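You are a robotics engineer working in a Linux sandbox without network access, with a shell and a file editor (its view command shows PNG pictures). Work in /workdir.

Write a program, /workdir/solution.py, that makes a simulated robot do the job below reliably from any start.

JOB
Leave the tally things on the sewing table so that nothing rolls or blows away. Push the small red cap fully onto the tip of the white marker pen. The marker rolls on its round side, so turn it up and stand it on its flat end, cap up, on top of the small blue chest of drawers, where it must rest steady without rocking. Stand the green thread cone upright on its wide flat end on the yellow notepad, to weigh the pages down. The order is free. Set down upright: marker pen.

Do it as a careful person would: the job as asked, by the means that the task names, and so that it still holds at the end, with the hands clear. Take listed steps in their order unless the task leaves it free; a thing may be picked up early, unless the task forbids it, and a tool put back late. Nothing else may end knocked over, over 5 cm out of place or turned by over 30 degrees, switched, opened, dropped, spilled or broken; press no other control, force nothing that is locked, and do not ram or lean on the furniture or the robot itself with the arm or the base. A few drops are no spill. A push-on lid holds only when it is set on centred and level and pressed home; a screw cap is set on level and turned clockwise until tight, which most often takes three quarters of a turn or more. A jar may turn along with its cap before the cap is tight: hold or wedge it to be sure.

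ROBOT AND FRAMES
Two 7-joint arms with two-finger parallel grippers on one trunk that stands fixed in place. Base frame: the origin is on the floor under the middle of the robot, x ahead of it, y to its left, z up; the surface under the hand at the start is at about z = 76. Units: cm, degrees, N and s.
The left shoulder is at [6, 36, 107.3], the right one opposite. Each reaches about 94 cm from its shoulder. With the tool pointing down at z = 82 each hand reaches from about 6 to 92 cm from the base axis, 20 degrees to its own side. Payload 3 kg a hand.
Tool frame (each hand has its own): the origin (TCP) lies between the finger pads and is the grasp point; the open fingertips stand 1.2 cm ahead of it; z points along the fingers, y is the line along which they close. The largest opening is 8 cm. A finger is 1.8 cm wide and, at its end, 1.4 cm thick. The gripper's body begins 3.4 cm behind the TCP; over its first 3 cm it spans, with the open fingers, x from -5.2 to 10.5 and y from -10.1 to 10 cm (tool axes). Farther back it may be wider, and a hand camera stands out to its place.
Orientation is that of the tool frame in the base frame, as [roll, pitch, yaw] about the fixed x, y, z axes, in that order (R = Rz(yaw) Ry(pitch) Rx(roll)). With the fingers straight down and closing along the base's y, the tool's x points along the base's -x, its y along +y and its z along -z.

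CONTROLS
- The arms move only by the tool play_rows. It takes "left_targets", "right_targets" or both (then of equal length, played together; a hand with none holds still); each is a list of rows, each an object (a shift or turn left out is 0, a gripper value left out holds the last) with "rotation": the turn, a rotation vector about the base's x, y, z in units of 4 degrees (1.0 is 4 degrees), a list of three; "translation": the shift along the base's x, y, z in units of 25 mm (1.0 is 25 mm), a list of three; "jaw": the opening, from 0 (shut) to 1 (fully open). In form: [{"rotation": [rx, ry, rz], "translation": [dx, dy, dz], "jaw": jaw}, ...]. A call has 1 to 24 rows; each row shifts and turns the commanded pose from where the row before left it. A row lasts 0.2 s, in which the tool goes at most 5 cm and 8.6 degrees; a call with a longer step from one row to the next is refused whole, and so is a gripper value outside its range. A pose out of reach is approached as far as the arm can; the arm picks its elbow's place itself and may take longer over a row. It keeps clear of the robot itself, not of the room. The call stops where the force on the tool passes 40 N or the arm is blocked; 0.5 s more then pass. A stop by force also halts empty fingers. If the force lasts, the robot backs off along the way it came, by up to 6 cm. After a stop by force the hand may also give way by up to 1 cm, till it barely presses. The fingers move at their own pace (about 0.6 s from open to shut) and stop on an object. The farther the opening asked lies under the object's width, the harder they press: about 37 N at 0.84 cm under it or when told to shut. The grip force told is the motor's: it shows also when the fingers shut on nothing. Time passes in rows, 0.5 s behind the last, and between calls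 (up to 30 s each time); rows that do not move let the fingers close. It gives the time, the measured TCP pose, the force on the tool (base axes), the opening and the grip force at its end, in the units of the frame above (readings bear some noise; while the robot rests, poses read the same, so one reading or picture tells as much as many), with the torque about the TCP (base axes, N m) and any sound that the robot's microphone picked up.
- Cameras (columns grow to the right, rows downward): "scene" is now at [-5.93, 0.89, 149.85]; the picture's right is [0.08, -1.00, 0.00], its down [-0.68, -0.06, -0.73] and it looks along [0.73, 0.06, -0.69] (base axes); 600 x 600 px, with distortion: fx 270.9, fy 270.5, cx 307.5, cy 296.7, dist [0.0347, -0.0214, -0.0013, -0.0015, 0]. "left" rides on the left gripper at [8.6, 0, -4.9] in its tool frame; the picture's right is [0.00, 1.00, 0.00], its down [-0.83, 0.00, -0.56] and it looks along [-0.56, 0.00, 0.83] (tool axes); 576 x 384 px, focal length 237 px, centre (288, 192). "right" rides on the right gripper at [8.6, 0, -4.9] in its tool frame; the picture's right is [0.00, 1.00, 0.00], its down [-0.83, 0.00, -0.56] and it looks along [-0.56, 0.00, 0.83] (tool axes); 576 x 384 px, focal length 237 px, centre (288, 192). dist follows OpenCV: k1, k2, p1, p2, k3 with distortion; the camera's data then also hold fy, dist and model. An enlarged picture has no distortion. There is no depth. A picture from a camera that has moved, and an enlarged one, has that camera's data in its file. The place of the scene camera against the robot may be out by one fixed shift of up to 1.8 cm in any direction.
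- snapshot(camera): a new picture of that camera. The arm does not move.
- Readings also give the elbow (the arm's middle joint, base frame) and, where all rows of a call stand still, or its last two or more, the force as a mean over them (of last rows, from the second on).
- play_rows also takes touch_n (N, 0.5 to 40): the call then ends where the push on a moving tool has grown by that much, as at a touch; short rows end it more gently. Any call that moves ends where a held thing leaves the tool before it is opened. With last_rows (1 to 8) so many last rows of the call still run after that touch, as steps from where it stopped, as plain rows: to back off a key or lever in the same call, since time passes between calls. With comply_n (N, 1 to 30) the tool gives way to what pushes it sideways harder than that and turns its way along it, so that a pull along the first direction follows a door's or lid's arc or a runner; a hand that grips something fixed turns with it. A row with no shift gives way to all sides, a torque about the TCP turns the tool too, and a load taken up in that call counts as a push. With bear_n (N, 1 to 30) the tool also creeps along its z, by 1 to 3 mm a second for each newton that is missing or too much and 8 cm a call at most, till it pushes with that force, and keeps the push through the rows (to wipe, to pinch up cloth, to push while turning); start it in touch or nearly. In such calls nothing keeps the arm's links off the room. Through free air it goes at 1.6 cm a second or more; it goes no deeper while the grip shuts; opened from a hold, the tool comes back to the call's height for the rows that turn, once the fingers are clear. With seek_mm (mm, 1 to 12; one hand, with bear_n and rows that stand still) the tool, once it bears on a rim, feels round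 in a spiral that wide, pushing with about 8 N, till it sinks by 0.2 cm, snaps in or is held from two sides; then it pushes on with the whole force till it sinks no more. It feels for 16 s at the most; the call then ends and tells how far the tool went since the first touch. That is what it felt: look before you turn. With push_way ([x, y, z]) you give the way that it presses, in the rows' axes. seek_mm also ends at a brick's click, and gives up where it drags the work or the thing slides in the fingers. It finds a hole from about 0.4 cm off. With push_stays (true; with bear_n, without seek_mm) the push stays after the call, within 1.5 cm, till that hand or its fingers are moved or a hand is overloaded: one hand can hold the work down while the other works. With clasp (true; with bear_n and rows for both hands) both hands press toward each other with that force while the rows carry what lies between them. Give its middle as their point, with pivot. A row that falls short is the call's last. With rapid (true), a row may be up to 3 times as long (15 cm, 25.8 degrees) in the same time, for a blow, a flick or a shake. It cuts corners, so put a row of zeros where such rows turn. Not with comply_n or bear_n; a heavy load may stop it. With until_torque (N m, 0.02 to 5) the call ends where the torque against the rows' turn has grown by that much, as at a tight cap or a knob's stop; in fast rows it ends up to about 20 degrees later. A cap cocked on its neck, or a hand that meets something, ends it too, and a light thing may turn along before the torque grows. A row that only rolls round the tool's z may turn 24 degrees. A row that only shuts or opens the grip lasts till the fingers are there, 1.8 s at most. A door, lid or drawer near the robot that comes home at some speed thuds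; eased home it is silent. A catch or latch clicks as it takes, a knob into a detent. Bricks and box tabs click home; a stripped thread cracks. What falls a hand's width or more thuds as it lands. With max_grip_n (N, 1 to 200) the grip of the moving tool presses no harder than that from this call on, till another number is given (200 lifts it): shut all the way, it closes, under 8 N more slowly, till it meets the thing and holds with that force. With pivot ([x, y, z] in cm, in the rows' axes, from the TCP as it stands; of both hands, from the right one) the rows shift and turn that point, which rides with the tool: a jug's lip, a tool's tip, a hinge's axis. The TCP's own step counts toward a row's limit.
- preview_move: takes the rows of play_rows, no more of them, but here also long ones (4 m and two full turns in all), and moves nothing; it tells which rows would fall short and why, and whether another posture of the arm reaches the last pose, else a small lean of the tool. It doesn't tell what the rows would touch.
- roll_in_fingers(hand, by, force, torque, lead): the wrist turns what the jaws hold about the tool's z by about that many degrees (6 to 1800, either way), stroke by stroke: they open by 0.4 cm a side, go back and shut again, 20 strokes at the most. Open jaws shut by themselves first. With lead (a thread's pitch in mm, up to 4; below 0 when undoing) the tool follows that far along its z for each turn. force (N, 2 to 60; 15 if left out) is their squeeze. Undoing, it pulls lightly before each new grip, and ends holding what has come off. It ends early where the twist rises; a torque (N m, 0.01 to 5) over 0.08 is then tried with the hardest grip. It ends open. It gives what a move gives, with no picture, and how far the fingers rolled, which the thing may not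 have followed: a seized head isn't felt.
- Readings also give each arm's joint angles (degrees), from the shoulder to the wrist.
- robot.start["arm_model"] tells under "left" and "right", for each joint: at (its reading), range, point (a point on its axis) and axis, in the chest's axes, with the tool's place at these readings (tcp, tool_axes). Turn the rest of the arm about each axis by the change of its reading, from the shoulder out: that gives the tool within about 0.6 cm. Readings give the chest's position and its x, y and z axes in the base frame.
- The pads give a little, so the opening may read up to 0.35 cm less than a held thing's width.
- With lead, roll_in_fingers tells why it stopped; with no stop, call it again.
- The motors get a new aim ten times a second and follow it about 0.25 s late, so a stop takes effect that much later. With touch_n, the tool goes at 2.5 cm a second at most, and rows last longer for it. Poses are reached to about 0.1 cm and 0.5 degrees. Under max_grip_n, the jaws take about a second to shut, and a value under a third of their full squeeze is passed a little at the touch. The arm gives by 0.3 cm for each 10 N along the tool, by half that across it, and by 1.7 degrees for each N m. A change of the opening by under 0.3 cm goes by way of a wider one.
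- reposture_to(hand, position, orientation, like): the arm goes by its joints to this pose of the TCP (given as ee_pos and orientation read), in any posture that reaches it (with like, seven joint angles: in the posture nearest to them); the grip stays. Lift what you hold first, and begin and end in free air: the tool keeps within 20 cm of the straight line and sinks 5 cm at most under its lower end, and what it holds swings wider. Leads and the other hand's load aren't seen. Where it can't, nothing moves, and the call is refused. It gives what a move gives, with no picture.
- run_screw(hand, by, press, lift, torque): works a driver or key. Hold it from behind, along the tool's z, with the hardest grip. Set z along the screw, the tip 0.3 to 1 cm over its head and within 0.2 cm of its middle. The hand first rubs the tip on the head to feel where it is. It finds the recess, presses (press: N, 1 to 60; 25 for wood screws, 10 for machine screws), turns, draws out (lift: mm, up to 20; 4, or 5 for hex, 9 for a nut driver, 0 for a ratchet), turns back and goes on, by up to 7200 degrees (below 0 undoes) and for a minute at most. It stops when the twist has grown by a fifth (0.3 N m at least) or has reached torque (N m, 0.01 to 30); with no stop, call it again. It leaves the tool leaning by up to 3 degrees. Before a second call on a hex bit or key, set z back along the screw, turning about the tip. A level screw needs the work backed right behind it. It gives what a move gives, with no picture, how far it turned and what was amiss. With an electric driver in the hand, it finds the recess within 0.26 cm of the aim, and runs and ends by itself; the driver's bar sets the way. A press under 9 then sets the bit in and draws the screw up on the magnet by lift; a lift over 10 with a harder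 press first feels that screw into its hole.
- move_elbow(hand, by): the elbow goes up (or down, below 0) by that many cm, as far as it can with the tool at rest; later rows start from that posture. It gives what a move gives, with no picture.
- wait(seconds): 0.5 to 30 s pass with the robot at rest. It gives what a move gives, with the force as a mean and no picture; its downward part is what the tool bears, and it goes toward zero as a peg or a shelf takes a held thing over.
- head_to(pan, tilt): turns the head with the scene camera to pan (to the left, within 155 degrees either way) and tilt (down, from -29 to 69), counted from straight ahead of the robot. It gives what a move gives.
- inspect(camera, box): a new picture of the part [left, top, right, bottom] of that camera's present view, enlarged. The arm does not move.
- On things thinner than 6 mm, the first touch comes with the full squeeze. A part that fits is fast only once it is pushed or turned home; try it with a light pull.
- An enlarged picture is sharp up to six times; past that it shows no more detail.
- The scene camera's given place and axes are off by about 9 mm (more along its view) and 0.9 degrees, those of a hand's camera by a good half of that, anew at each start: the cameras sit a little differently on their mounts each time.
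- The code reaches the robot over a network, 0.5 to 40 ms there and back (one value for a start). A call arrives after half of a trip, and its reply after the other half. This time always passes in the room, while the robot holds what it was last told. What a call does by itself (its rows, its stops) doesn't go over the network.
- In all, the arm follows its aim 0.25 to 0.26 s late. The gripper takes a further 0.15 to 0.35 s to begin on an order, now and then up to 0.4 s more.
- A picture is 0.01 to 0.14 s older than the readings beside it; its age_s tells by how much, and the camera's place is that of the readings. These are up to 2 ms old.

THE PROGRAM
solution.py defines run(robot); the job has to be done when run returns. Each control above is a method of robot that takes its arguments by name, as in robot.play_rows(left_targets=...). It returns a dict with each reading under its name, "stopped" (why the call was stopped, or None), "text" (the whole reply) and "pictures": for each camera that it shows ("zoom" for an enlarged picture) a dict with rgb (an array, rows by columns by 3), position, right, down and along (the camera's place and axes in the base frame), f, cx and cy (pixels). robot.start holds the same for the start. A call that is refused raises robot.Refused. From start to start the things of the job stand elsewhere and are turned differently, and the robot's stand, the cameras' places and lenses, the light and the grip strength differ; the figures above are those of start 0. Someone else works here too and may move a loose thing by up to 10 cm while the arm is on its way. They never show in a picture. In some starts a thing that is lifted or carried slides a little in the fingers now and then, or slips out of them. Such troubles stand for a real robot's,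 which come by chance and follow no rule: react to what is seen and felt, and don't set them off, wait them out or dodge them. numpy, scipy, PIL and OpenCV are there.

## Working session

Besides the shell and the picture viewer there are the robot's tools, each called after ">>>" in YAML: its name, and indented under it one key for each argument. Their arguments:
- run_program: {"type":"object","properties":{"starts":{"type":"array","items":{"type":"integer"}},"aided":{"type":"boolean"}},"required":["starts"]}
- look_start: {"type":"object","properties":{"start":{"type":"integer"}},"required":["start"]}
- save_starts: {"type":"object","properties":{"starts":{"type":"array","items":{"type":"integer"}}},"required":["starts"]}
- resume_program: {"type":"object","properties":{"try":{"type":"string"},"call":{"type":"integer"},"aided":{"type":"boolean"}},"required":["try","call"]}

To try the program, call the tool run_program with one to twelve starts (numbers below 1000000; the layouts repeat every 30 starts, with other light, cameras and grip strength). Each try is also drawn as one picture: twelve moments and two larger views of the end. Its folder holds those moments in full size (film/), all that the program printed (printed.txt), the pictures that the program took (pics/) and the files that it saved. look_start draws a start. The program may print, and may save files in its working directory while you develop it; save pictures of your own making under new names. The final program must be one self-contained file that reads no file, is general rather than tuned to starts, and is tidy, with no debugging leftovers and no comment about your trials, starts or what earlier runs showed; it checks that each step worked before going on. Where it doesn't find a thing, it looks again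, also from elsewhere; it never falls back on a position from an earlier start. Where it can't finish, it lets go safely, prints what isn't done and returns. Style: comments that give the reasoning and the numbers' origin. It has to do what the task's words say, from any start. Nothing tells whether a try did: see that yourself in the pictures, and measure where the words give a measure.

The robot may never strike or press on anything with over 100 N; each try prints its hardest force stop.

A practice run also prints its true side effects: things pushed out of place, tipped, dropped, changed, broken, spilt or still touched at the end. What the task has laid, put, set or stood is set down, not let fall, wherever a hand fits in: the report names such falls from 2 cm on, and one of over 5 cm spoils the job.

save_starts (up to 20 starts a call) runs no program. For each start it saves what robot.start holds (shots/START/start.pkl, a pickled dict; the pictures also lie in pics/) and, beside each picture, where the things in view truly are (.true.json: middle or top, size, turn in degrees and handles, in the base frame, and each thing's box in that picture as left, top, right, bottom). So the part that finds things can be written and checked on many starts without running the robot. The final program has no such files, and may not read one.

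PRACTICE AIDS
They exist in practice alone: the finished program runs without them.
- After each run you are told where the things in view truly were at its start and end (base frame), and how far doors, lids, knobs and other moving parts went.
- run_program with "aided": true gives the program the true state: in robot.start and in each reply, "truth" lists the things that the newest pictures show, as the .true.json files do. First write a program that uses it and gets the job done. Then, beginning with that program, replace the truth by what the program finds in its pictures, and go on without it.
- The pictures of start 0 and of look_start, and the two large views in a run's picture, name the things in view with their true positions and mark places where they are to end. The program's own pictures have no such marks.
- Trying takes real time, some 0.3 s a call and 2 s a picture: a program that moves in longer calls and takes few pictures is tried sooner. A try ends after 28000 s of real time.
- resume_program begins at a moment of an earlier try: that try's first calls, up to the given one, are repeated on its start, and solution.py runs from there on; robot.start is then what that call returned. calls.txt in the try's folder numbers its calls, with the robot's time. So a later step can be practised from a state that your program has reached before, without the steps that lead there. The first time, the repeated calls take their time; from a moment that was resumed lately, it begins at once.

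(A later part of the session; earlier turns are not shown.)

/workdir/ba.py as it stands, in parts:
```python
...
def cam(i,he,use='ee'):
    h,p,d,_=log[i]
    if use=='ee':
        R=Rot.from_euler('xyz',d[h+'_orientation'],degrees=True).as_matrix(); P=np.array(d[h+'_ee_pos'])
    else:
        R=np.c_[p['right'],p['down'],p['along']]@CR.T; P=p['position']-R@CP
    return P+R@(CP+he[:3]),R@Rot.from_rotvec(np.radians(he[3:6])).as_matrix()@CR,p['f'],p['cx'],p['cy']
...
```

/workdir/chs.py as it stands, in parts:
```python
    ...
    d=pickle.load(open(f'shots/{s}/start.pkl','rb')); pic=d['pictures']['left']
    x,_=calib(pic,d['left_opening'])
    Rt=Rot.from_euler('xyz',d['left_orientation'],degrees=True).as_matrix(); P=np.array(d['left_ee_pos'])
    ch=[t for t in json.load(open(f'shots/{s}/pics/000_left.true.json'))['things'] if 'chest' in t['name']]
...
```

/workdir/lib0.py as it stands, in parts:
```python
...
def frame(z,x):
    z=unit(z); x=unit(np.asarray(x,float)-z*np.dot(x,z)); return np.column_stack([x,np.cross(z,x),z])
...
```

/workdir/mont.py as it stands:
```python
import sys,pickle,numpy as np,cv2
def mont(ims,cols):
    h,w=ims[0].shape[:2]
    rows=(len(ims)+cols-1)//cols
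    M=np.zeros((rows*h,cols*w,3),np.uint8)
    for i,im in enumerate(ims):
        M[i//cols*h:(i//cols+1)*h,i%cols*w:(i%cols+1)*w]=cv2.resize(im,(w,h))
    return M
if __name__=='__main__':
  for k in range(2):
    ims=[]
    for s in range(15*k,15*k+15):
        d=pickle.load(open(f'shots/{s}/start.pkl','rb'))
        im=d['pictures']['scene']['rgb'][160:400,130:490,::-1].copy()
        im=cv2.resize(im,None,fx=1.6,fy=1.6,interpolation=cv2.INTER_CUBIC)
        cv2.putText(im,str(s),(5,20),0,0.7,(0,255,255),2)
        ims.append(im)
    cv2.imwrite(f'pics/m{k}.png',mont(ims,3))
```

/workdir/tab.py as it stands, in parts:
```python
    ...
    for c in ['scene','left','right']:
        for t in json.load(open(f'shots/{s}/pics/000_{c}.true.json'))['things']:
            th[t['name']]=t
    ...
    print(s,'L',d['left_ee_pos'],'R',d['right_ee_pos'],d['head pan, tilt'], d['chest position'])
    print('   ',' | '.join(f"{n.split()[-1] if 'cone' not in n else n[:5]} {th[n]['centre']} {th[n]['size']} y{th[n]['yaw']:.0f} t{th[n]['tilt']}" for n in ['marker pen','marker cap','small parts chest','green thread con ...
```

View /workdir/pics/show.png

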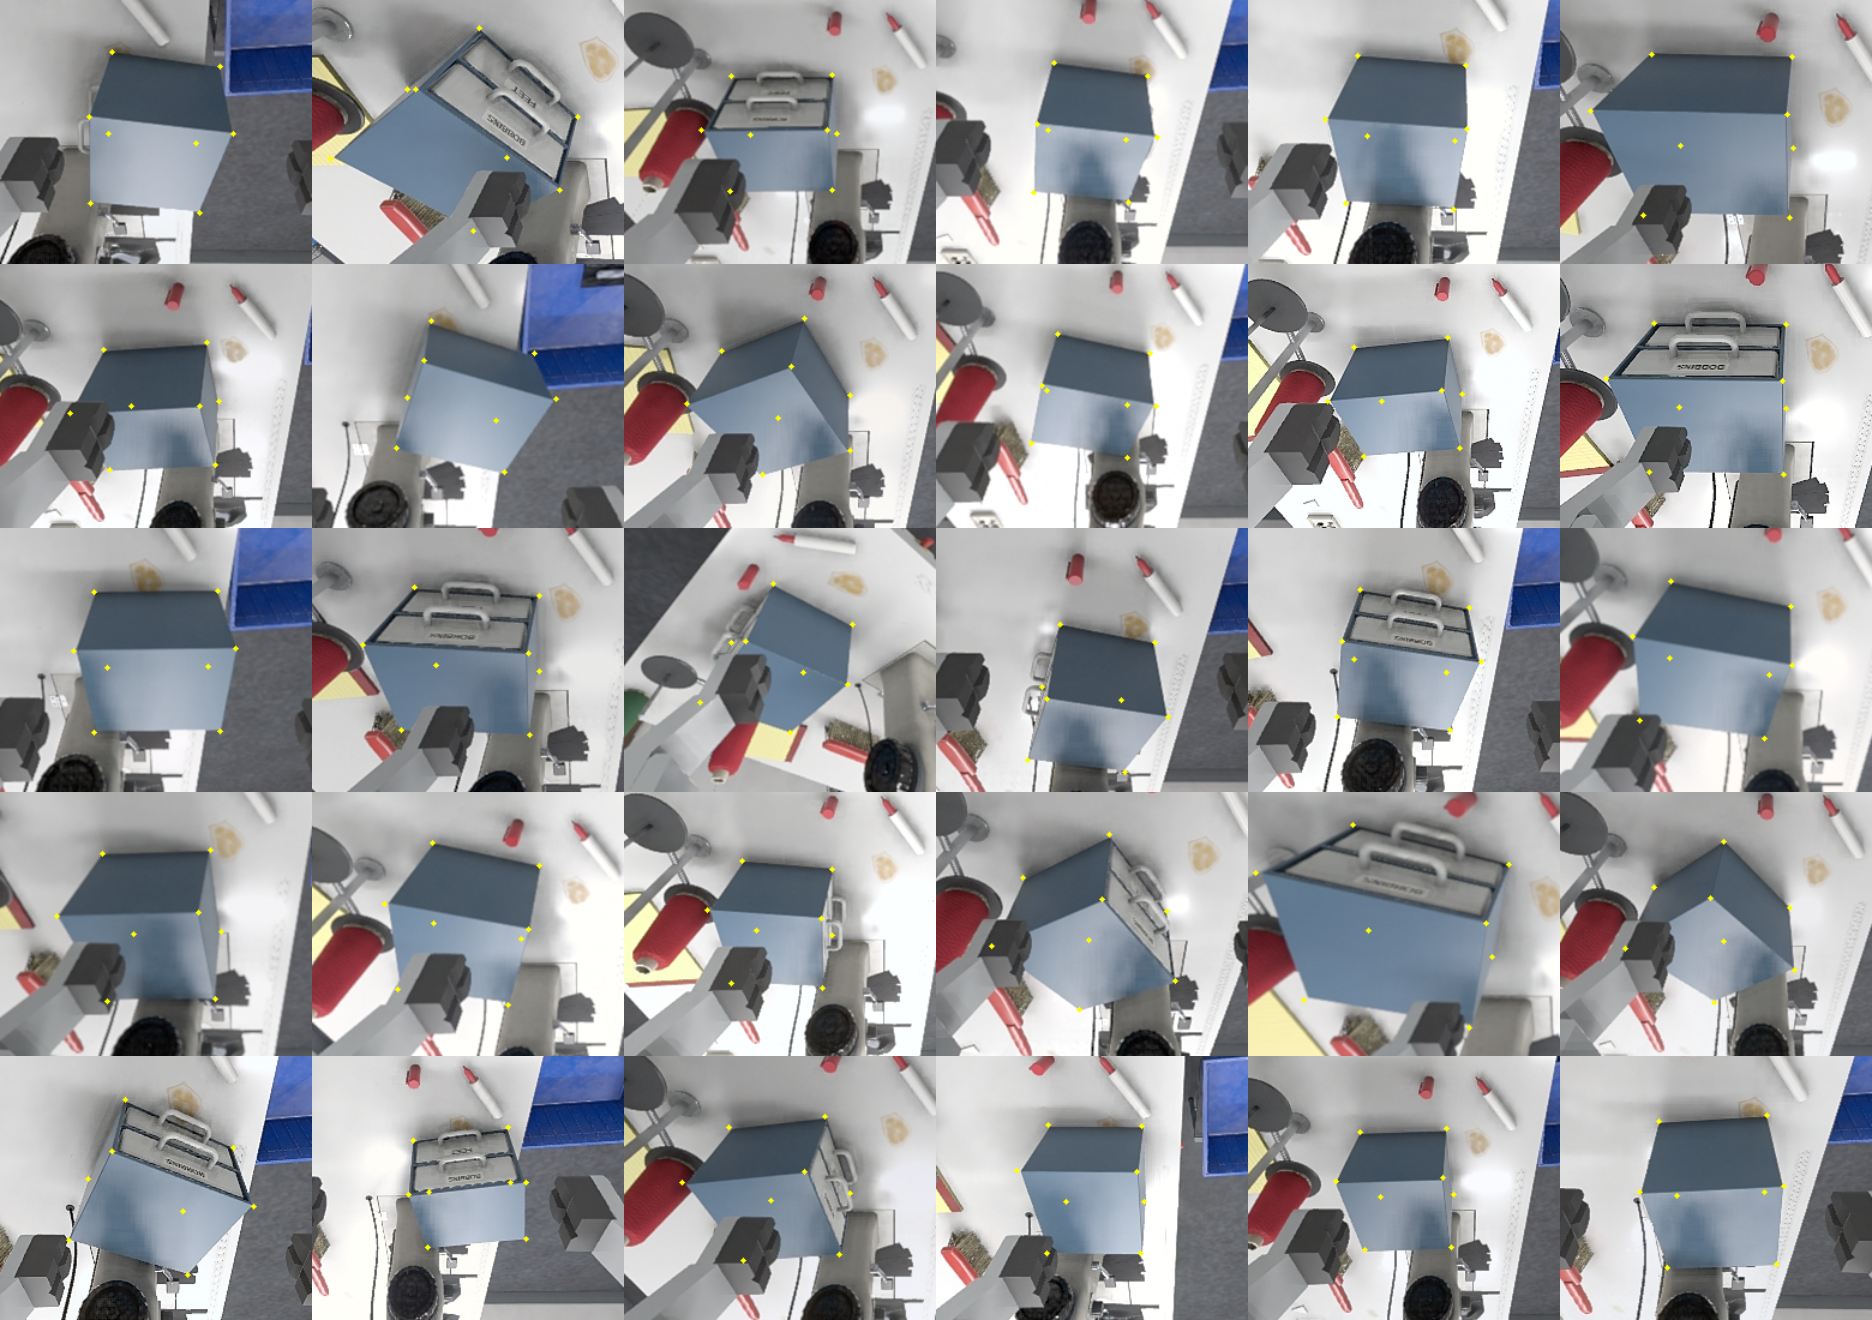

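```bash
cd /workdir; cat > src/a_head.py <<'EOF'
"""Stand the green cone on the notepad, cap the marker and stand it on the chest of drawers.

The marker is first stood on the table, so that one hand can put the cap on from above and
press it home against the table. It is then lifted by its cap on to the chest.

Each round of work begins with a look and does whatever is still missing. A thing that was
moved or has slipped is therefore simply found and taken again.

Units are cm, degrees and N. A pose is a 4x4 matrix; a tool pose that the arm is sent to is a
"stance" [x, y, z, heading, roll, tilt]. Shapes were measured in enlarged hand-camera pictures.
"""
from dataclasses import dataclass

import cv2
import numpy as np
from scipy.ndimage import map_coordinates
from scipy.optimize import minimize
from scipy.spatial.transform import Rotation

HANDS = ("left", "right")
UP = np.array([0.0, 0.0, 1.0])
TABLE_Z = 76.0
TABLE_HALF_WIDTH = 40.0
WORK_DEPTH = 62.0           # the loose things are sought this far in from the table's front edge


class Trouble(Exception):
    """A step did not work; the message says what was seen or felt."""


# ---------------------------------------------------------------------------------- geometry

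def pose(at=(0, 0, 0), axes="Z", *angles):
    """The pose at a point, turned about its own axes in the order given."""
    matrix = np.eye(4)
    matrix[:3, 3] = at
    for axis, angle in zip(axes, np.radians(angles)):
        i, j = {"X": (1, 2), "Y": (2, 0), "Z": (0, 1)}[axis]
        turn = np.eye(4)
        turn[i, i] = turn[j, j] = np.cos(angle)
        turn[j, i], turn[i, j] = np.sin(angle), -np.sin(angle)
        matrix = matrix @ turn
    return matrix


def moved(matrix, points):
    return np.asarray(points, float) @ matrix[:3, :3].T + matrix[:3, 3]


def local(matrix, points):
    return (np.asarray(points, float) - matrix[:3, 3]) @ matrix[:3, :3]


def heading_of(vector):
    return np.degrees(np.arctan2(vector[1], vector[0]))


def lathe(*profile):
    """Corner points of a convex round body from its (height, radius) profile."""
    angle = np.linspace(0, 2 * np.pi, 24, endpoint=False)
    return np.vstack([np.c_[r * np.cos(angle), r * np.sin(angle), np.full(24, z)] for z, r in profile])


def block(xs, ys, zs):
    return np.array([(x, y, z) for x in xs for y in ys for z in zs], float)


@dataclass(frozen=True)
class Prism:
    """An obstacle: a rectangle with rounded corners, drawn out along z. Covers box and cylinder."""
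    centre: tuple
    half: tuple
    radius: float = 0.0

    def distance(self, points):
        beyond = np.abs(points - self.centre) - self.half
        flat = np.hypot(*np.moveaxis(np.maximum(beyond[..., :2], 0), -1, 0))
        flat += np.minimum(beyond[..., :2].max(-1), 0) - self.radius
        high = beyond[..., 2]
        return np.hypot(np.maximum(flat, 0), np.maximum(high, 0)) + np.minimum(np.maximum(flat, high), 0)


def post(x, y, low, high, radius):
    return Prism((x, y, (low + high) / 2), (0, 0, (high - low) / 2), radius)


def crate(xs, ys, zs):
    limits = np.array([xs, ys, zs], float)
    return Prism(tuple(limits.mean(1)), tuple(np.diff(limits)[:, 0] / 2))


# ------------------------------------------------------------------------------------ things

@dataclass(frozen=True, eq=False)
class Shape:
    """A kind of thing. Its origin is the middle of the face it stands on, z runs up its axis."""
    name: str
    colour: str
    coloured: list          # convex parts that show this colour
    plain: list             # its other convex parts
    prisms: list
    height: float
    lying: tuple = None     # on its side: height of the origin, and lean of the axis from upright
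    spins: tuple = (0,)     # turns about its axis from which a fit is begun

    @property
    def middle(self):
        """The point of the axis in the middle of the coloured parts."""
        heights = self.coloured[0][:, 2]
        return UP * (heights.min() + heights.max()) / 2


RADIUS = 0.9                # of both barrel and cap
BARREL_TOP = 8.75           # the cap's mouth comes to rest here when it is home
NECK_TOP = 11.25            # a cap that misses the neck stands on it at this height
CAP_HEIGHT = 4.7
BARREL = lathe((0, RADIUS), (BARREL_TOP, RADIUS))
CAP_PARTS = [lathe((0, RADIUS), (4.48, RADIUS), (CAP_HEIGHT, 0.74)),
             block((0.85, 1.25), (-0.17, 0.17), (0.8, 4.33))]       # the clip marks the cap's x

PEN = Shape("marker pen", "red",
            [lathe((BARREL_TOP, 0.55), (10.8, 0.55), (11.3, 0.3)), lathe((11.3, 0.18), (11.9, 0.18), (12.2, 0.02))],
            [BARREL], [post(0, 0, 0, 12.2, RADIUS)], 12.2, (RADIUS, 90))
CAP = Shape("cap", "red", CAP_PARTS, [], [post(0, 0, 0, CAP_HEIGHT, 1.1)], CAP_HEIGHT,
            (RADIUS, 90), (60, 180, 300))
CAPPED = Shape("capped marker", "red", [part + UP * BARREL_TOP for part in CAP_PARTS], [BARREL],
               [post(0, 0, 0, 13.45, 1.1)], BARREL_TOP + CAP_HEIGHT, (RADIUS, 90), (60, 180, 300))
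CONE = Shape("green cone", "green", [lathe((0.5, 3.35), (10.3, 2.4), (10.7, 1.3))],
             [lathe((10.7, 1.2), (12, 1.2))], [post(0, 0, 0, 12, 3.4)], 12.0, (3.38, 95.5))
PAD = Shape("notepad", "yellow", [block((-10.2, 10.2), (-14, 14), (0.7, 0.8))], [],
            [crate((-10.5, 10.5), (-15, 15), (0, 0.8))], 0.8, None, (0, 45, 90, 135))
CHEST = Shape("chest of drawers", "slate", [block((-8, 8), (-9, 9), (0, 12.2))], [],
              [crate((-8, 8), (-9, 9), (0, 12.2))], 12.2, None, (0, 30, 60, 90, 120, 150))

# The fixed fittings, from the middle of the table's front edge (x inward, y to the left).
FITTINGS = [post(14.5, -4, 0, 53, 1.0),                             # pole of the thread stand
            crate((4, 26), (-5, -3), (49.5, 51.5)),                 # its cross arm
            post(7.5, -4, 0, 7.2, 5.0), post(7.5, -4, 0, 14.2, 0.6),   # empty plate and spindle
            post(21.5, -4, 0, 7.2, 5.0), post(21.5, -4, 0, 19.2, 3.4),  # plate with the red cone
            crate((35, 90), (13, 27), (0, 25)), crate((40, 52), (15, 24), (0, 31)),  # sewing machine
            crate((47, 68), (-7, 0), (0, 7))]                       # brush
TABLE_TOP = crate((0, 150), (-TABLE_HALF_WIDTH, TABLE_HALF_WIDTH), (-5, 0))


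EOF
cat > src/b_see.py <<'EOF'
# ------------------------------------------------------------------------------------ seeing

# The hand camera on the tool as built: columns are the picture's right, down and line of view.
CAMERA_MOUNT = np.array([[0, -0.8265, -0.563, 8.6], [1, 0, 0, 0], [0, -0.563, 0.8265, -4.9], [0, 0, 0, 1]])
# Corners of the dark face that a finger pad turns to the camera; y counts from the gripping face.
PAD_FACE = np.array([[0.94, 0.89, 1.02], [0.7, 0.02, 1.18], [0.94, 0, -0.52], [1.0, 0.91, -0.55]])
FINGER_PARTS = [block((-1.0, 1.0), (-0.03, 1.45), (-1.0, 1.25)),
                np.vstack([block((-1.0, 1.05), (0, 1.5), (-0.6,)), block((-1.1, 1.1), (0.2, 3.0), (-3.6,))])]


def finger_points(points, opening):
    """The same points on both fingers, in the tool frame."""
    return [(points + (0, opening / 2, 0)) * (1, side, 1) for side in (1, -1)]


def calibrate_mount(picture, opening):
    """Find where a hand camera really sits (up to 1.3 cm off) from the two pads in its picture.

    Returns the mount and how well the pads' outlines were matched, from 0 to 1.
    """
    grey = np.log(cv2.GaussianBlur(picture["rgb"].astype(np.float32).mean(2), (0, 0), 0.8) + 8)
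    slopes = [cv2.Sobel(grey, cv2.CV_32F, 1 - k, k) / 8 for k in (0, 1)]

    def pixels(seen):
        return seen[..., :2] / seen[..., 2:] * picture["f"] + (picture["cx"], picture["cy"])

    points, normals = [], []
    for face in finger_points(PAD_FACE, opening):
        corners = pixels(local(CAMERA_MOUNT, face))
        for i in range(4):
            normal = (corners[i] - corners[i - 1])[::-1] * (1, -1)
            normal *= np.sign(normal @ (corners[i] - corners.mean(0))) / np.linalg.norm(normal)
            points.append(np.linspace(face[i - 1], face[i], 12)[1:-1])
            normals.append(np.tile(normal, (10, 1)))
    points, normals = local(CAMERA_MOUNT, np.vstack(points)), np.vstack(normals)

    def contrast(seen):
        # The face is darker than all around it; tanh keeps one strong edge from deciding alone.
        at = np.moveaxis(pixels(seen)[..., ::-1] - 0.5, -1, 0)
        rise = sum(map_coordinates(slopes[k], at, order=1) * normals[:, k] for k in (0, 1))
        return np.tanh(rise / 0.12).mean(-1)

    across = np.arange(-1.2, 1.21, 0.06)
    shifts = np.stack(np.meshgrid(across, across, np.arange(-1.68, 1.7, 0.12)), -1).reshape(-1, 3)
    first = np.r_[shifts[contrast(points - shifts[:, None]).argmax()], 0]
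    simplex = first + np.vstack([np.zeros(4), np.diag([0.05, 0.05, 0.05, 0.5])])
    best = minimize(lambda x: -contrast(local(pose(x[:3], "Z", x[3]), points)), first, method="Nelder-Mead",
                    options={"initial_simplex": simplex, "xatol": 2e-3, "fatol": 1e-4})
    return CAMERA_MOUNT @ pose(best.x[:3], "Z", best.x[3]), -best.fun


def white_gains(picture):
    """Gains that take out a camera's colour cast: most of what is bright here is grey or white."""
    pixels = picture["rgb"][::4, ::4].reshape(-1, 3).astype(np.float32)
    top, low = pixels.max(1), pixels.min(1)
    grey = pixels[(top < 245) & (low > 70) & (low > 0.7 * top)]
    return np.median(grey[:, 1:2] / grey, 0) if len(grey) > 50 else np.ones(3, np.float32)


class View:
    """A picture with its camera's pose, and the solids that are known to stand in its way."""

    def __init__(self, picture, camera, gains, fingers=()):
        self.camera, self.fingers = camera, list(fingers)
        self.f, self.centre = picture["f"], np.array([picture["cx"], picture["cy"]])
        rgb = picture["rgb"]
        if picture.get("dist") is not None:
            lens = np.array([[self.f, 0, self.centre[0]], [0, self.f, self.centre[1]], [0, 0, 1]])
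            rgb = cv2.undistort(rgb, lens, np.array(picture["dist"], float))
        self.image = cv2.GaussianBlur(rgb.astype(np.float32) * gains, (0, 0), 0.8).astype(np.float32)
        self.size = np.array(rgb.shape[1::-1])
        self.masks = {}

    def project(self, points):
        seen = local(self.camera, points)
        return seen[..., :2] / np.maximum(seen[..., 2:], 0.5) * self.f + self.centre

    def depth(self, point):
        return local(self.camera, point)[..., 2]

    def hit(self, pixels, height):
        """Where the rays through pixels meet a level plane (far away, if they never do)."""
        flat = (np.asarray(pixels, float) - self.centre) / self.f
        rays = np.concatenate([flat, np.ones_like(flat[..., :1])], -1) @ self.camera[:3, :3].T
        return self.camera[:3, 3] + rays * (height - self.camera[2, 3]) / np.minimum(rays[..., 2:], -1e-3)

    def paint(self, parts):
        canvas = np.zeros(self.size[::-1], np.uint8)
        for part in parts:
            if self.depth(part).max() > 1:
                hull = cv2.convexHull(np.clip(self.project(part) - 0.5, -2e4, 2e4).astype(np.float32))
                cv2.fillConvexPoly(canvas, np.round(hull * 16).astype(np.int32), 1, shift=4)
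        return canvas > 0

    def mask(self, colour):
        """Pixels of a colour. Shares of the brightness are used, so that shade does not matter."""
        if colour not in self.masks:
            r, g, b = np.moveaxis(self.image, -1, 0)
            if colour == "red":
                strength = r - np.maximum(g, b)
                gate = strength > np.maximum(0.25 * r, 12)
            elif colour == "green":
                strength = g - np.maximum(r, b)
                gate = strength > np.maximum(0.15 * g, 6)
            elif colour == "yellow":
                strength = np.minimum(r, g) - b
                gate = (strength > 0.14 * g) & (g > 0.88 * r) & (g > 70)
            else:   # slate: its green lies half way from red to blue, that of the blue crate near red
                strength = b - r
                gate = (strength > 8 + 0.035 * b) & (g - r > 0.3 * strength) & (g - r < 0.75 * strength)
            # A blurred edge lies where the colour has fallen to half of what it is just inside.
            self.masks[colour] = gate & (strength > 0.5 * cv2.dilate(strength, np.ones((5, 5))))
        return self.masks[colour]

    def outside(self, parts, pixels):
        """Signed distance in pixels from the joint outline of convex parts."""
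        distances = []
        for part in parts:
            hull = cv2.convexHull(self.project(part).astype(np.float32))[:, 0].astype(float)
            normals = (np.roll(hull, -1, 0) - hull)[:, ::-1] * (1, -1)
            normals /= np.maximum(np.linalg.norm(normals, axis=1, keepdims=True), 1e-9)
            distances.append((pixels @ normals.T - (normals * hull).sum(1)).max(1))
        return np.min(distances, 0)


def outline(mask, hidden):
    """Points on the edge of a mask, leaving out those where something hides it."""
    free = cv2.dilate(hidden.astype(np.uint8), np.ones((5, 5))) == 0
    rows, columns = np.nonzero((mask[1:] != mask[:-1]) & free[1:])
    level = np.c_[columns + 0.5, rows + 1.0]
    rows, columns = np.nonzero((mask[:, 1:] != mask[:, :-1]) & free[:, 1:])
    return np.vstack([level, np.c_[columns + 1.0, rows + 0.5]])


def fit(view, parts, points, pose_of, first, spread):
    """Move a model until its outline runs through the points; returns its parameters.

    pose_of turns parameters into a pose, and spread is how far each is expected from first.
    The tolerance narrows from round to round, so that edges of other things drop out. Points
    inside the outline count less, as glare and unknown things in front make such edges.
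    """
    def distances(x):
        matrix = pose_of(x)
        return view.outside([moved(matrix, part) for part in parts], points)

    x, spread = np.array(first, float), np.array(spread, float)
    width = np.ptp(view.project(moved(pose_of(x), np.vstack(parts))), axis=0).min()
    points = points[::len(points) // 200 + 1]
    for tolerance in np.geomspace(max(0.5 * width, 3), max(0.015 * width, 1.5), 12):
        now = distances(x)
        slopes = np.array([distances(x + step) - now for step in np.diag(spread * 0.004)]).T / 0.004
        # Neighbouring points err together, so all of them count as some 60 separate ones.
        weights = np.where(now < 0, 0.6, 1) / (1 + (now / tolerance) ** 2) ** 2 * 60 / len(points) / tolerance ** 2
        stiffness = slopes.T @ (weights[:, None] * slopes) + np.eye(len(x))
        x -= spread * np.linalg.solve(stiffness, slopes.T @ (weights * now) + (x - first) / spread)
    return x


def misfit(view, shape, matrix, hidden):
    """Share of a thing's outline, at this pose, in which picture and model disagree."""
    parts = [moved(matrix, part) for part in shape.coloured]
    if local(matrix, view.camera[:3, 3])[2] < shape.middle[2]:
        hidden = hidden | view.paint([moved(matrix, part) for part in shape.plain])
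    model, mask = view.paint(parts) & ~hidden, view.mask(shape.colour) & ~hidden
    whole = cv2.contourArea(cv2.convexHull(view.project(parts[0]).astype(np.float32)))
    if model.sum() < max(0.3 * whole, 8):
        return np.inf
    labels = cv2.connectedComponents(mask.astype(np.uint8))[1]
    spill = (np.isin(labels, np.unique(labels[model & mask])) & ~model).sum()
    # The chest's grey drawer fronts and the glare on it leave holes in its colour.
    gaps = (model & ~mask).sum() * (0.35 if shape is CHEST else 1)
    return (spill + gaps) / model.sum()


def find_table(views):
    """The pose of the middle of the table's front edge, from its bright rim against the floor."""
    points, inward, weights = [], [], []
    for view in views:
        grey = cv2.GaussianBlur(view.image.min(2), (0, 0), 1.0)
        level = (np.log(grey + 10) * 45).astype(np.uint8)
        rows, columns = np.nonzero(cv2.Canny(level, 40, 70) & (cv2.dilate(grey, np.ones((7, 7))) > 95))
        along = np.c_[cv2.Sobel(grey, cv2.CV_32F, 0, 1)[rows, columns], -cv2.Sobel(grey, cv2.CV_32F, 1, 0)[rows, columns]]
        pixels = np.c_[columns, rows] + 0.5
        at = view.hit(pixels, TABLE_Z)[:, :2]
        along = view.hit(pixels + along / (np.hypot(*along.T)[:, None] + 1e-6), TABLE_Z)[:, :2] - at
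        near = np.hypot(*at.T) < 140
        points.append(at[near])
        inward.append((along[:, ::-1] * (1, -1) / (np.hypot(*along.T)[:, None] + 1e-9))[near])
        # The scene camera's place is known three times worse than that of a hand's.
        weights.append(np.full(near.sum(), 1.0 if view.fingers else 0.3))
    points, inward, weights = np.vstack(points), np.vstack(inward), np.concatenate(weights)

    def vote(offsets, chosen, low, high):
        edges = np.arange(low, high, 0.5)
        votes = np.convolve(np.histogram(offsets[chosen], edges, weights=weights[chosen])[0], [1, 2, 2, 2, 1], "same") / 2
        return votes.max(), edges[votes.argmax()] + 0.25

    results = []
    for yaw in np.arange(-120, 120, 0.5):
        axes = pose((0, 0, 0), "Z", yaw)[:2, :2]
        (x, y), (to_x, to_y) = (points @ axes).T, (inward @ axes).T
        front_votes, front = vote(x, to_x > 0.97, 25, 85)
        side_votes, middle = vote(y + np.sign(to_y) * TABLE_HALF_WIDTH, (np.abs(to_y) > 0.97) & (x > front), -30, 30)
        results.append((np.sqrt(front_votes * side_votes), yaw, front, middle))
    votes, yaw, front, middle = max(results)
    # Both a front and a side edge must have shown over some 40 pixels.
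    return pose((0, 0, TABLE_Z), "Z", yaw) @ pose((front, middle, 0)) if votes > 40 else None


class Scene:
    """What is known of the table and of where the loose things are."""

    GOOD_FIT = 0.4          # a right match leaves under 0.3, a wrong one over 0.5

    def __init__(self, table):
        self.table = table
        self.things = {}

    def on_table(self, point, margin=0.0):
        x, y, _ = local(self.table, point)
        return margin < x < WORK_DEPTH and abs(y) < TABLE_HALF_WIDTH - margin

    def rests_on(self, base, point, margin=0.0):
        """Whether a point lies over the chest or the pad, that far in from the edge."""
        return base in self.things and bool(
            (np.abs(local(self.things[base], point)[:2]) < np.array(base.prisms[0].half[:2]) - margin).all())

    def hidden(self, view, shape, point, load=()):
        """The part of a view in which fingers, a held thing or a nearer thing cover this point."""
        parts = view.fingers + list(load)
        for other, matrix in self.things.items():
            nearer = view.depth(moved(matrix, other.middle)) < view.depth(point)
            if other not in (shape, PAD) and (nearer or shape is PAD) and not self.rests_on(other, point):
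                parts = parts + [moved(matrix, part) for part in other.coloured + other.plain]
        return view.paint(parts)

    def match(self, view, shape, point, floor, starts, load):
        """Fit a thing at rest near a point, from each (is lying, heading, spin) in starts."""
        hidden = self.hidden(view, shape, point, load)
        reach = 1.3 * np.ptp(shape.coloured[0], axis=0).max() * view.f / view.depth(point)
        points = outline(view.mask(shape.colour), hidden)
        points = points[np.linalg.norm(points - view.project(point), axis=1) < reach]
        results = []
        for is_lying, heading, spin in starts if len(points) >= 10 else ():
            rise, lean = shape.lying if is_lying else (0, 0)
            height = floor + rise + shape.middle[2] * np.cos(np.radians(lean))
            # Behind something red or green lies the middle of the thing, at its known height.
            first = [*view.hit(view.project(point), height)[:2], heading, spin]

            def pose_of(x):
                return pose((x[0], x[1], height), "ZYZ", x[2], lean, x[3]) @ pose(-shape.middle)

            matrix = pose_of(fit(view, shape.coloured, points, pose_of, first, (5, 5, 40 if is_lying else 1e-3, 40)))
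            results.append((misfit(view, shape, matrix, hidden), matrix))
        return sorted(results, key=lambda result: result[0])

    def find(self, view, shape, load=()):
        """The best (misfit, pose) for a thing anywhere in a view."""
        mask = view.mask(shape.colour) & ~view.paint(list(load))
        _, _, stats, centres = cv2.connectedComponentsWithStats(mask.astype(np.uint8))
        size = np.ptp(shape.coloured[0], axis=0)
        starts = [(False, 0, spin) for spin in shape.spins]
        if shape.lying:
            starts += [(True, heading, spin) for heading in range(0, 360, 60) for spin in shape.spins]
        results = [(np.inf, None)]
        for area, centre in zip(stats[1:, cv2.CC_STAT_AREA], centres[1:]):
            for base in (None, CHEST) if shape.lying else (None,):
                floor = TABLE_Z + (base.height if base else 0)
                point = view.hit(centre, floor + shape.middle[2])
                low = view.hit(centre, floor + (shape.lying[0] if shape.lying else shape.middle[2]))
                if not any(self.rests_on(base, p) if base else self.on_table(p, -3) for p in (point, low)):
                    continue
                seen = area / (view.f / view.depth(np.array([point, low]))) ** 2
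                if area >= 8 and seen.max() > 0.12 * size.prod() / size.min() and seen.min() < 2.5 * size.prod() / size.min():
                    results += self.match(view, shape, point, floor, starts, load)[:1]
        return min(results, key=lambda result: result[0])


EOF
cat > t_see.py <<'EOF'
import pickle,json,time,sys
exec(open('src/a_head.py').read()+open('src/b_see.py').read())
from mont import mont
np.set_printoptions(precision=1,suppress=True,linewidth=200)
N={'marker pen':PEN,'marker cap':CAP,'small parts chest':CHEST,'green thread cone':CONE,'tally pad':PAD}
def views_of(d):
    V={}
    for c in('left','right','scene'):
        pic=d['pictures'][c]
        if c=='scene':
            T=np.eye(4); T[:3]=np.c_[pic['right'],pic['down'],pic['along'],pic['position']]; V[c]=View(pic,T,white_gains(pic))
        else:
            T=pose(d[c+'_ee_pos'],'ZYX',*d[c+'_orientation'][::-1]); m,_=calibrate_mount(pic,d[c+'_opening'])
            V[c]=View(pic,T@m,white_gains(pic),[moved(T,p) for part in FINGER_PARTS for p in finger_points(part,d[c+'_opening'])])
    return V
if __name__=='__main__':
  for s in range(int(sys.argv[1]),int(sys.argv[2])):
    d=pickle.load(open(f'shots/{s}/start.pkl','rb')); V=views_of(d)
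    th={}
    for c in V:
        for t in json.load(open(f'shots/{s}/pics/000_{c}.true.json'))['things']: th[t['name']]=t
    t0=time.time(); T=find_table(list(V.values()))
    capt=np.array(th['marker cap']['centre'])
    print(s,'table',T[:2,3],'%.1f'%heading_of(T[:,0]),'cap in table',local(T,capt)[:2],'%.1fs'%(time.time()-t0))
    for c,v in V.items():
        sc=Scene(T); o='   '+c[0]; t0=time.time()
        for n in('small parts chest','green thread cone','tally pad','marker cap','marker pen'):
            sh=N[n]; m,M=sc.find(v,sh)
            if M is None: o+=f' | {sh.name[:5]} -'; continue
            e=moved(M,UP*sh.height/2)-th[n]['centre']
            o+=f' | {sh.name[:5]} {m:.2f} {e}'+(' y%.0f'%((heading_of(M[:,0])-th[n]['yaw']+90)%180-90) if sh in(CHEST,PAD) else ' L%.0f'%(heading_of(M[:,2])%360) if M[2,2]<.5 else '')+('' if m<.4 else ' X')+(' BAD' if m<.4 and np.linalg.norm(e)>(4.5 if c=='scene' else 1.5) else '')
            if m<.4: sc.things[sh]=M
        print(o,'%.1fs'%(time.time()-t0))
EOF
python3 t_see.py 0 16
```

```text
0 table [51.7 -5.2] -0.5 cap in table [ 6.1 20.1] 0.3s
   l | chest 0.01 [ 0.2 -0.   0. ] y0 | green - | notep - | cap 0.17 [0. 0. 0.] | marke 0.29 [-6.6 -4.6  0. ] L35 BAD 1.6s
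   r | chest 0.28 [8.7 2.9 0. ] y52 BAD | green 0.26 [ 0. -0.  0.] | notep 0.05 [-0.2  0.9  0. ] y-0 | cap 0.10 [ 0.7  1.4 -1.4] L74 BAD | marke 0.22 [ -6.3 -20.6   5.2] BAD 0.8s
   s | chest 0.09 [3.2 1.7 0. ] y2 | green 0.13 [ 6.1 -1.3 -3.2] L338 BAD | notep 0.08 [3.7 1.  0. ] y-1 | cap 0.31 [ 4.3  1.2 -1.4] L190 BAD | marke 0.24 [ -8.7 -11.9   5.2] BAD 1.7s
1 table [51.2  0.2] 0.0 cap in table [ 6.8 19.6] 0.3s
   l | chest 0.16 [ 0.4 -0.   0. ] y1 | green - | notep - | cap 0.16 [0.1 0.2 0. ] | marke 0.28 [-6.7 -4.3  0. ] L32 BAD 1.6s
   r | chest 0.12 [0.4 0.4 0. ] y0 | green 0.34 [0.1 0.3 0. ] | notep 0.04 [-0.4  1.4  0. ] y0 | cap - | marke 0.60 [61.7 23.   0. ] L59 X 0.8s
   s | chest 0.08 [-0.4  0.9  0. ] y-3 | green 0.17 [ 1.4  0.5 -3.2] L334 | notep 0.10 [-2.2  2.2  0. ] y-2 | cap 0.41 [ 0.8  2.8 -1.4] L19 X | marke 0.18 [-11.9 -11.2   5.2] BAD 2.2s
2 table [56.8 -4.8] 0.0 cap in table [ 6.2 19.6] 0.3s
   l | chest 0.16 [0.3 0.3 0. ] y-0 | green - | notep 0.40 [ 0.2 -2.2  0. ] y1 X | cap 0.22 [0.2 0.3 0. ] | marke 0.25 [-6.2 -4.1  0. ] L35 BAD 1.3s
   r | chest 0.27 [8.3 5.9 0. ] y-27 BAD | green 0.23 [ 0.2 -0.   0. ] | notep 0.05 [-0.9  1.4  0. ] y-0 BAD | cap - | marke - 0.3s
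   s | chest 0.18 [ 6.4 -1.8  0. ] y79 BAD | green 0.18 [ 2.8 -3.2 -3.2] L330 BAD | notep 0.07 [-0.8 -0.6  0. ] y-0 | cap 0.37 [ 1.7 -1.4 -1.4] L16 | marke 0.17 [ 23.2 -74.4   0. ] L190 BAD 3.0s
3 table [51.9  5.3] -1.0 cap in table [ 5.8 19.6] 0.3s
   l | chest 0.02 [ 0.2 -0.2  0. ] y1 | green - | notep 0.21 [-0.2 -1.7  0. ] y1 BAD | cap 0.20 [-0.1 -0.   0. ] | marke 0.33 [-6.4 -4.6  0. ] L36 BAD 2.3s
   r | chest 0.09 [ 0.5 -0.   0. ] y-1 | green 0.29 [-0.1  0.1  0. ] | notep 0.04 [ 0.  -1.4  0. ] y-0 | cap 0.13 [ 0.8  1.7 -1.4] L80 BAD | marke 0.33 [ -5.  -20.1   5.2] BAD 0.9s
   s | chest 0.05 [2.1 1.  0. ] y-2 | green 0.12 [ 5.1 -0.1 -3.2] L340 BAD | notep 0.04 [ 1.9 -0.1  0. ] y1 | cap 0.22 [ 3.3  1.9 -1.4] L22 | marke 0.33 [-4.6 -2.8  0. ] L31 BAD 2.3s
4 table [51.2  0.2] 0.0 cap in table [ 6.8 19.6] 0.3s
   l | chest 0.01 [0.1 0.1 0. ] y1 | green - | notep - | cap 0.19 [-0.   0.1  0. ] | marke 0.27 [-6.6 -4.5  0. ] L34 BAD 2.1s
   r | chest 0.15 [0.3 0.7 0. ] y-1 | green 0.25 [0.2 0.2 0. ] | notep 0.04 [-0.3 -1.3  0. ] y1 | cap 0.12 [ 0.3  1.6 -1.4] L252 BAD | marke 0.10 [ -7.5 -21.7   5.2] BAD 0.7s
   s | chest 0.07 [2.2 0.4 0. ] y-3 | green 0.16 [ 5.4 -0.3 -3.2] L345 BAD | notep 0.08 [ 1.9 -0.4  0. ] y-0 | cap 0.25 [ 3.5  1.  -1.4] L16 | marke 0.20 [ 31.  -37.6   5.2] BAD 2.8s
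5 table [51.8 -5.3] 0.5 cap in table [ 6.4 20. ] 0.2s
   l | chest 0.01 [ 0.2 -0.1  0. ] y-2 | green - | notep 0.55 [1.6 0.3 0. ] y-2 X | cap 0.17 [-0.1  0.   0. ] | marke 0.25 [-6.3 -4.9  0. ] L40 BAD 2.3s
   r | chest 0.05 [0.7 0.5 0. ] y-11 | green 0.27 [0.3 0.2 0. ] | notep 0.04 [ 1.3 -0.6  0. ] y-0 | cap 0.54 [-0.8  0.6 -1.4] L126 X | marke 0.11 [ -7.2 -21.7   5.2] BAD 0.7s
   s | chest 0.03 [ 2.4 -1.6  0. ] y-0 | green 0.20 [ 5.3 -2.  -3.2] L341 BAD | notep 0.15 [ 3.  -1.5  0. ] y-1 | cap 0.29 [ 4.  -1.  -1.4] L194 | marke 0.40 [ -8.6 -13.9   5.2] BAD 2.6s
6 table [56.8 -5.2] 0.0 cap in table [ 6.2 20.1] 0.2s
   l | chest 0.01 [ 0.7 -0.2  0. ] y-1 | green - | notep 0.31 [-0.3  0.8  0. ] y1 | cap 0.15 [0.2 0.1 0. ] | marke 0.30 [-6.  -4.6  0. ] L38 BAD 1.7s
   r | chest 0.07 [ 0.7 -0.1  0. ] y5 | green 0.26 [0.  0.2 0. ] | notep 0.05 [-0.3  1.3  0. ] y-0 | cap 0.15 [ 0.2  1.6 -1.4] L258 BAD | marke 0.07 [ -6.4 -21.    5.2] BAD 0.8s
   s | chest 0.04 [-3.7 -2.6  0. ] y1 BAD | green 0.19 [-0.1 -3.3 -3.2] L334 BAD | notep 0.06 [-4.3 -0.1  0. ] y-0 | cap 0.31 [-3.5 -2.4  0. ] | marke 0.37 [-8.5 -8.7  0. ] L67 BAD 2.1s
7 table [51.7 -5.2] -0.5 cap in table [ 6.1 20.1] 0.2s
   l | chest 0.02 [ 0.6 -0.1  0. ] y1 | green - | notep 0.67 [4.6 2.2 0. ] y-89 X | cap 0.25 [ 0.2 -0.1  0. ] | marke 0.27 [-6.2 -4.7  0. ] L36 BAD 1.2s
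   r | chest 0.32 [  4.3 -13.8   0. ] y15 BAD | green 0.29 [0.1 0.  0. ] | notep 0.05 [ 1.6 -0.1  0. ] y-0 BAD | cap - | marke - 0.2s
   s | chest 0.02 [-0.8 -0.3  0. ] y-1 | green 0.13 [ 2.2 -1.1 -3.2] L341 | notep 0.08 [0.5 0.2 0. ] y-0 | cap 0.31 [-0.7 -0.   0. ] | marke 0.25 [ 35.5 -39.6   0. ] L345 BAD 2.6s
8 table [51.8 -0.2] 0.0 cap in table [ 6.2 20.1] 0.3s
   l | chest 0.01 [ 0.6 -0.3  0. ] y-0 | green 0.05 [ 1.5 -3.6 -3.2] L293 BAD | notep 0.35 [-0.1  0.6  0. ] y-0 | cap 0.20 [ 0.3 -0.   0. ] | marke 0.29 [-5.9 -4.8  0. ] L39 BAD 1.8s
   r | chest 0.03 [-0.1  0.1  0. ] y1 | green 0.26 [-0.1  0.2  0. ] | notep 0.05 [-0.4  1.   0. ] y0 | cap 0.14 [ 0.2  1.8 -1.4] L74 BAD | marke 0.36 [ -6.7 -20.    5.2] BAD 1.1s
   s | chest 0.04 [-0.2 -2.   0. ] y-1 | green 0.21 [ 2.9 -1.9 -3.2] L339 BAD | notep 0.11 [-0.8  0.8  0. ] y-1 | cap 0.42 [ 2.3 -0.9 -1.4] L14 X | marke 0.25 [-10.8 -14.6   5.2] BAD 2.0s
9 table [56.2 -0.2] 0.0 cap in table [ 6.8 20.1] 0.4s
   l | chest 0.02 [ 0.  -0.4  0. ] y-2 | green 0.07 [-0.2 -0.6  0. ] | notep 0.16 [-0.4 -1.5  0. ] y1 BAD | cap 0.24 [-0.1  0.   0. ] | marke 0.35 [-6.3 -4.7  0. ] L40 BAD 3.0s
   r | chest 0.03 [1.  0.2 0. ] y-0 | green 0.15 [ 3.3 -0.9 -3.2] L342 BAD | notep 0.05 [-0.2 -1.5  0. ] y0 BAD | cap 0.24 [ 0.1 -0.   0. ] | marke 0.28 [ -9.6 -21.8   5.2] BAD 2.7s
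   s | chest 1.65 [ -5.2 -18.4   0. ] y27 X | green 0.13 [ 5.4 -4.2 -3.2] L339 BAD | notep 0.22 [ 2.1 -4.5  0. ] y-1 BAD | cap 0.18 [ 3.6 -2.1 -1.4] L195 | marke 0.33 [-4.  -6.6  0. ] L34 BAD 2.0s
10 table [56.2  0.2] 0.0 cap in table [ 6.8 19.6] 0.3s
   l | chest 0.01 [0.2 0.2 0. ] y-1 | green 0.05 [ 0.2 -0.2  0. ] | notep 0.18 [-1.1  0.   0. ] y-1 | cap 0.16 [0.1 0.3 0. ] | marke 0.30 [-6.2 -4.4  0. ] L38 BAD 1.5s
   r | chest 0.10 [-0.7  1.8  0. ] y80 BAD | green 0.31 [-0.1  0.4  0. ] | notep 0.04 [-1.7  0.2  0. ] y0 BAD | cap 0.76 [-0.6  0.9 -1.4] L353 X | marke 0.28 [-3.  -7.4  0. ] L248 BAD 0.9s
   s | chest 0.02 [ 1.7 -0.9  0. ] y-1 | green 0.20 [ 4.4 -1.8 -3.2] L339 BAD | notep 0.04 [-0.1 -0.6  0. ] y-0 | cap 0.40 [ 3.1 -0.3 -1.4] L195 X | marke 0.15 [-10.2 -13.8   5.2] BAD 1.5s
11 table [51.8  5.3] -0.5 cap in table [ 6.  19.6] 0.3s
   l | chest 0.13 [ 0.3 -0.1  0. ] y0 | green - | notep 0.50 [-1.3 -0.2  0. ] y-3 X | cap 0.18 [0.  0.1 0. ] | marke 0.19 [ 46.4 -30.1  12.2] L176 BAD 1.4s
   r | chest 0.13 [1.2 0.6 0. ] y11 | green 0.24 [-0.1 -0.1  0. ] | notep 0.04 [-1.2 -0.5  0. ] y-0 | cap 0.18 [ 0.8  1.8 -1.4] L70 BAD | marke 0.36 [ -7.4 -20.2   5.2] BAD 1.1s
   s | chest 0.16 [7.4 2.1 0. ] y1 BAD | green 0.16 [ 4.  -0.1 -3.2] L333 BAD | notep 0.05 [-0.6  1.4  0. ] y-0 | cap 0.29 [ 2.8  1.6 -1.4] L202 | marke 0.28 [ -9.5 -12.8   5.2] BAD 1.3s
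12 table [51.2  5.2] 0.0 cap in table [ 6.8 19.6] 0.3s
   l | chest 0.01 [0.1 0.2 0. ] y0 | green - | notep - | cap 0.20 [0.  0.1 0. ] | marke 0.28 [-6.5 -4.6  0. ] L37 BAD 2.2s
   r | chest 0.01 [-0.5  0.1  0. ] y-1 | green 0.28 [-0.3  0.2  0. ] | notep 0.04 [-1.  -1.3  0. ] y1 BAD | cap 0.14 [ 0.2  2.1 -1.4] L251 BAD | marke 0.39 [ -7.1 -19.5   5.2] BAD 0.8s
   s | chest 0.04 [-2.7  0.2  0. ] y-4 | green 0.19 [ 2.1  1.3 -3.2] L342 | notep 0.07 [-2.1  0.7  0. ] y2 | cap 0.30 [-0.2  1.6 -1.4] L204 | marke 0.38 [-12.4 -12.9   5.2] BAD 1.8s
13 table [51.8 -0.2] -0.5 cap in table [ 6.1 20.1] 0.3s
   l | chest 0.14 [ 0.4 -0.4  0. ] y0 | green - | notep - | cap 0.19 [0.1 0.  0. ] | marke 0.28 [-6.4 -4.5  0. ] L35 BAD 2.9s
   r | chest 0.15 [0.3 0.2 0. ] y1 | green 0.29 [0.1 0.1 0. ] | notep 0.05 [ 0.  -1.2  0. ] y-1 | cap 0.14 [ 0.8  1.6 -1.4] L79 BAD | marke 0.10 [ -5.4 -20.7   5.2] BAD 0.9s
   s | chest 0.17 [7.3 1.  0. ] y6 BAD | green 0.22 [ 5.3 -0.2 -3.2] L333 BAD | notep 0.06 [ 1.9 -0.7  0. ] y-1 | cap 0.35 [ 4.5  1.2 -1.4] L200 BAD | marke 0.23 [ -8.1 -12.6   5.2] BAD 1.7s
14 table [32.5 41.4] 45.0 cap in table [ 5.8 18.6] 0.2s
   l | chest 0.03 [ 0.4 -0.1  0. ] y-1 | green 0.15 [ 0.8 -0.4  0. ] | notep 0.61 [ 4.3 14.2  0. ] y17 X | cap 0.20 [ 1.2 -0.6 -1.4] L142 BAD | marke 0.33 [-0.5 -6.   5.2] BAD 2.4s
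   r | chest - | green - | notep - | cap - | marke - 0.0s
   s | chest - | green 0.16 [ 4.5 -0.3 -3.2] L15 BAD | notep 0.06 [ 0.3 -2.2  0. ] y-0 | cap 0.78 [38.3 -3.2  0. ] X | marke 1.32 [ 36.  -19.1   5.2] X 1.2s
15 table [56.8  4.8] 0.0 cap in table [ 6.2 20.1] 0.2s
   l | chest 0.03 [ 0.4 -0.1  0. ] y2 | green 0.08 [ 1.9 -3.2 -3.2] L300 BAD | notep 0.30 [-5.4 -5.8  0. ] y-26 BAD | cap 0.13 [0. 0. 0.] | marke 0.21 [ 14.2 -66.5   0. ] L351 BAD 1.8s
   r | chest 0.17 [1.4 1.4 0. ] y-4 BAD | green 0.29 [0.2 0.2 0. ] | notep 0.05 [-0.1  1.2  0. ] y-1 | cap 0.16 [ 0.7  2.1 -1.4] L250 BAD | marke 0.41 [ -7.4 -20.6   5.2] X 0.8s
   s | chest 0.19 [ 0.4 -2.4  0. ] y24 | green 0.22 [ 3.6 -1.2 -3.2] L344 BAD | notep 0.08 [0.2 1.  0. ] y-1 | cap 0.29 [ 2.  -0.3 -1.4] L200 | marke 0.38 [-11.  -14.6   5.2] BAD 1.3s
```

```bash
cd /workdir; cat > t_ov.py <<'EOF'
from t_see import *
def draw(v,parts,box,k,mask=None):
    x0,y0,x1,y1=box
    im=cv2.warpAffine(v.image[...,::-1].clip(0,255).astype(np.uint8),np.float32([[k,0,-k*x0+(k-1)/2],[0,k,-k*y0+(k-1)/2]]),(int((x1-x0)*k),int((y1-y0)*k)),flags=cv2.INTER_NEAREST)
    im=(255*(im/255.)**.7).astype(np.uint8)
    if mask is not None:
        for p in outline(mask,np.zeros_like(mask)):
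            u=(p-[x0,y0])*k; cv2.circle(im,(int(u[0]),int(u[1])),1,(255,0,255),-1)
    for P in parts:
        H=cv2.convexHull(((v.project(P)-[x0,y0])*k).astype(np.float32)); cv2.polylines(im,[(H*16).astype(np.int32)],True,(0,255,255),1,cv2.LINE_AA,4)
    return im
if __name__=='__main__':
  ims=[]
  for s in (0,1,3,5,9):
    d=pickle.load(open(f'shots/{s}/start.pkl','rb')); V=views_of(d)
    th={}
    for c in V:
        for t in json.load(open(f'shots/{s}/pics/000_{c}.true.json'))['things']: th[t['name']]=t
    for n,c,h in(('marker pen','left',20),('marker cap','left',20),('green thread cone','right',70),('tally pad','right',140)):
        t=th[n]; sh=N[n]
        M=(pose(t['centre'],'ZY',t['yaw']+90,90) if sh is PEN else pose(t['centre'],'Z',t['yaw']+90*(sh is CAP)))@pose(-UP*sh.height/2)
        u=V[c].project(moved(M,sh.middle)).astype(int)
        ims.append(draw(V[c],[moved(M,p) for p in sh.coloured+sh.plain]+V[c].fingers,(u[0]-h,u[1]-h,u[0]+h,u[1]+h),360/(2*h),V[c].mask(sh.colour)))
  cv2.imwrite('pics/show.png',mont([ims[i*4+j] for j in range(4) for i in range(5)],5))
EOF
python3 t_ov.py
```

```text
(no output)
```

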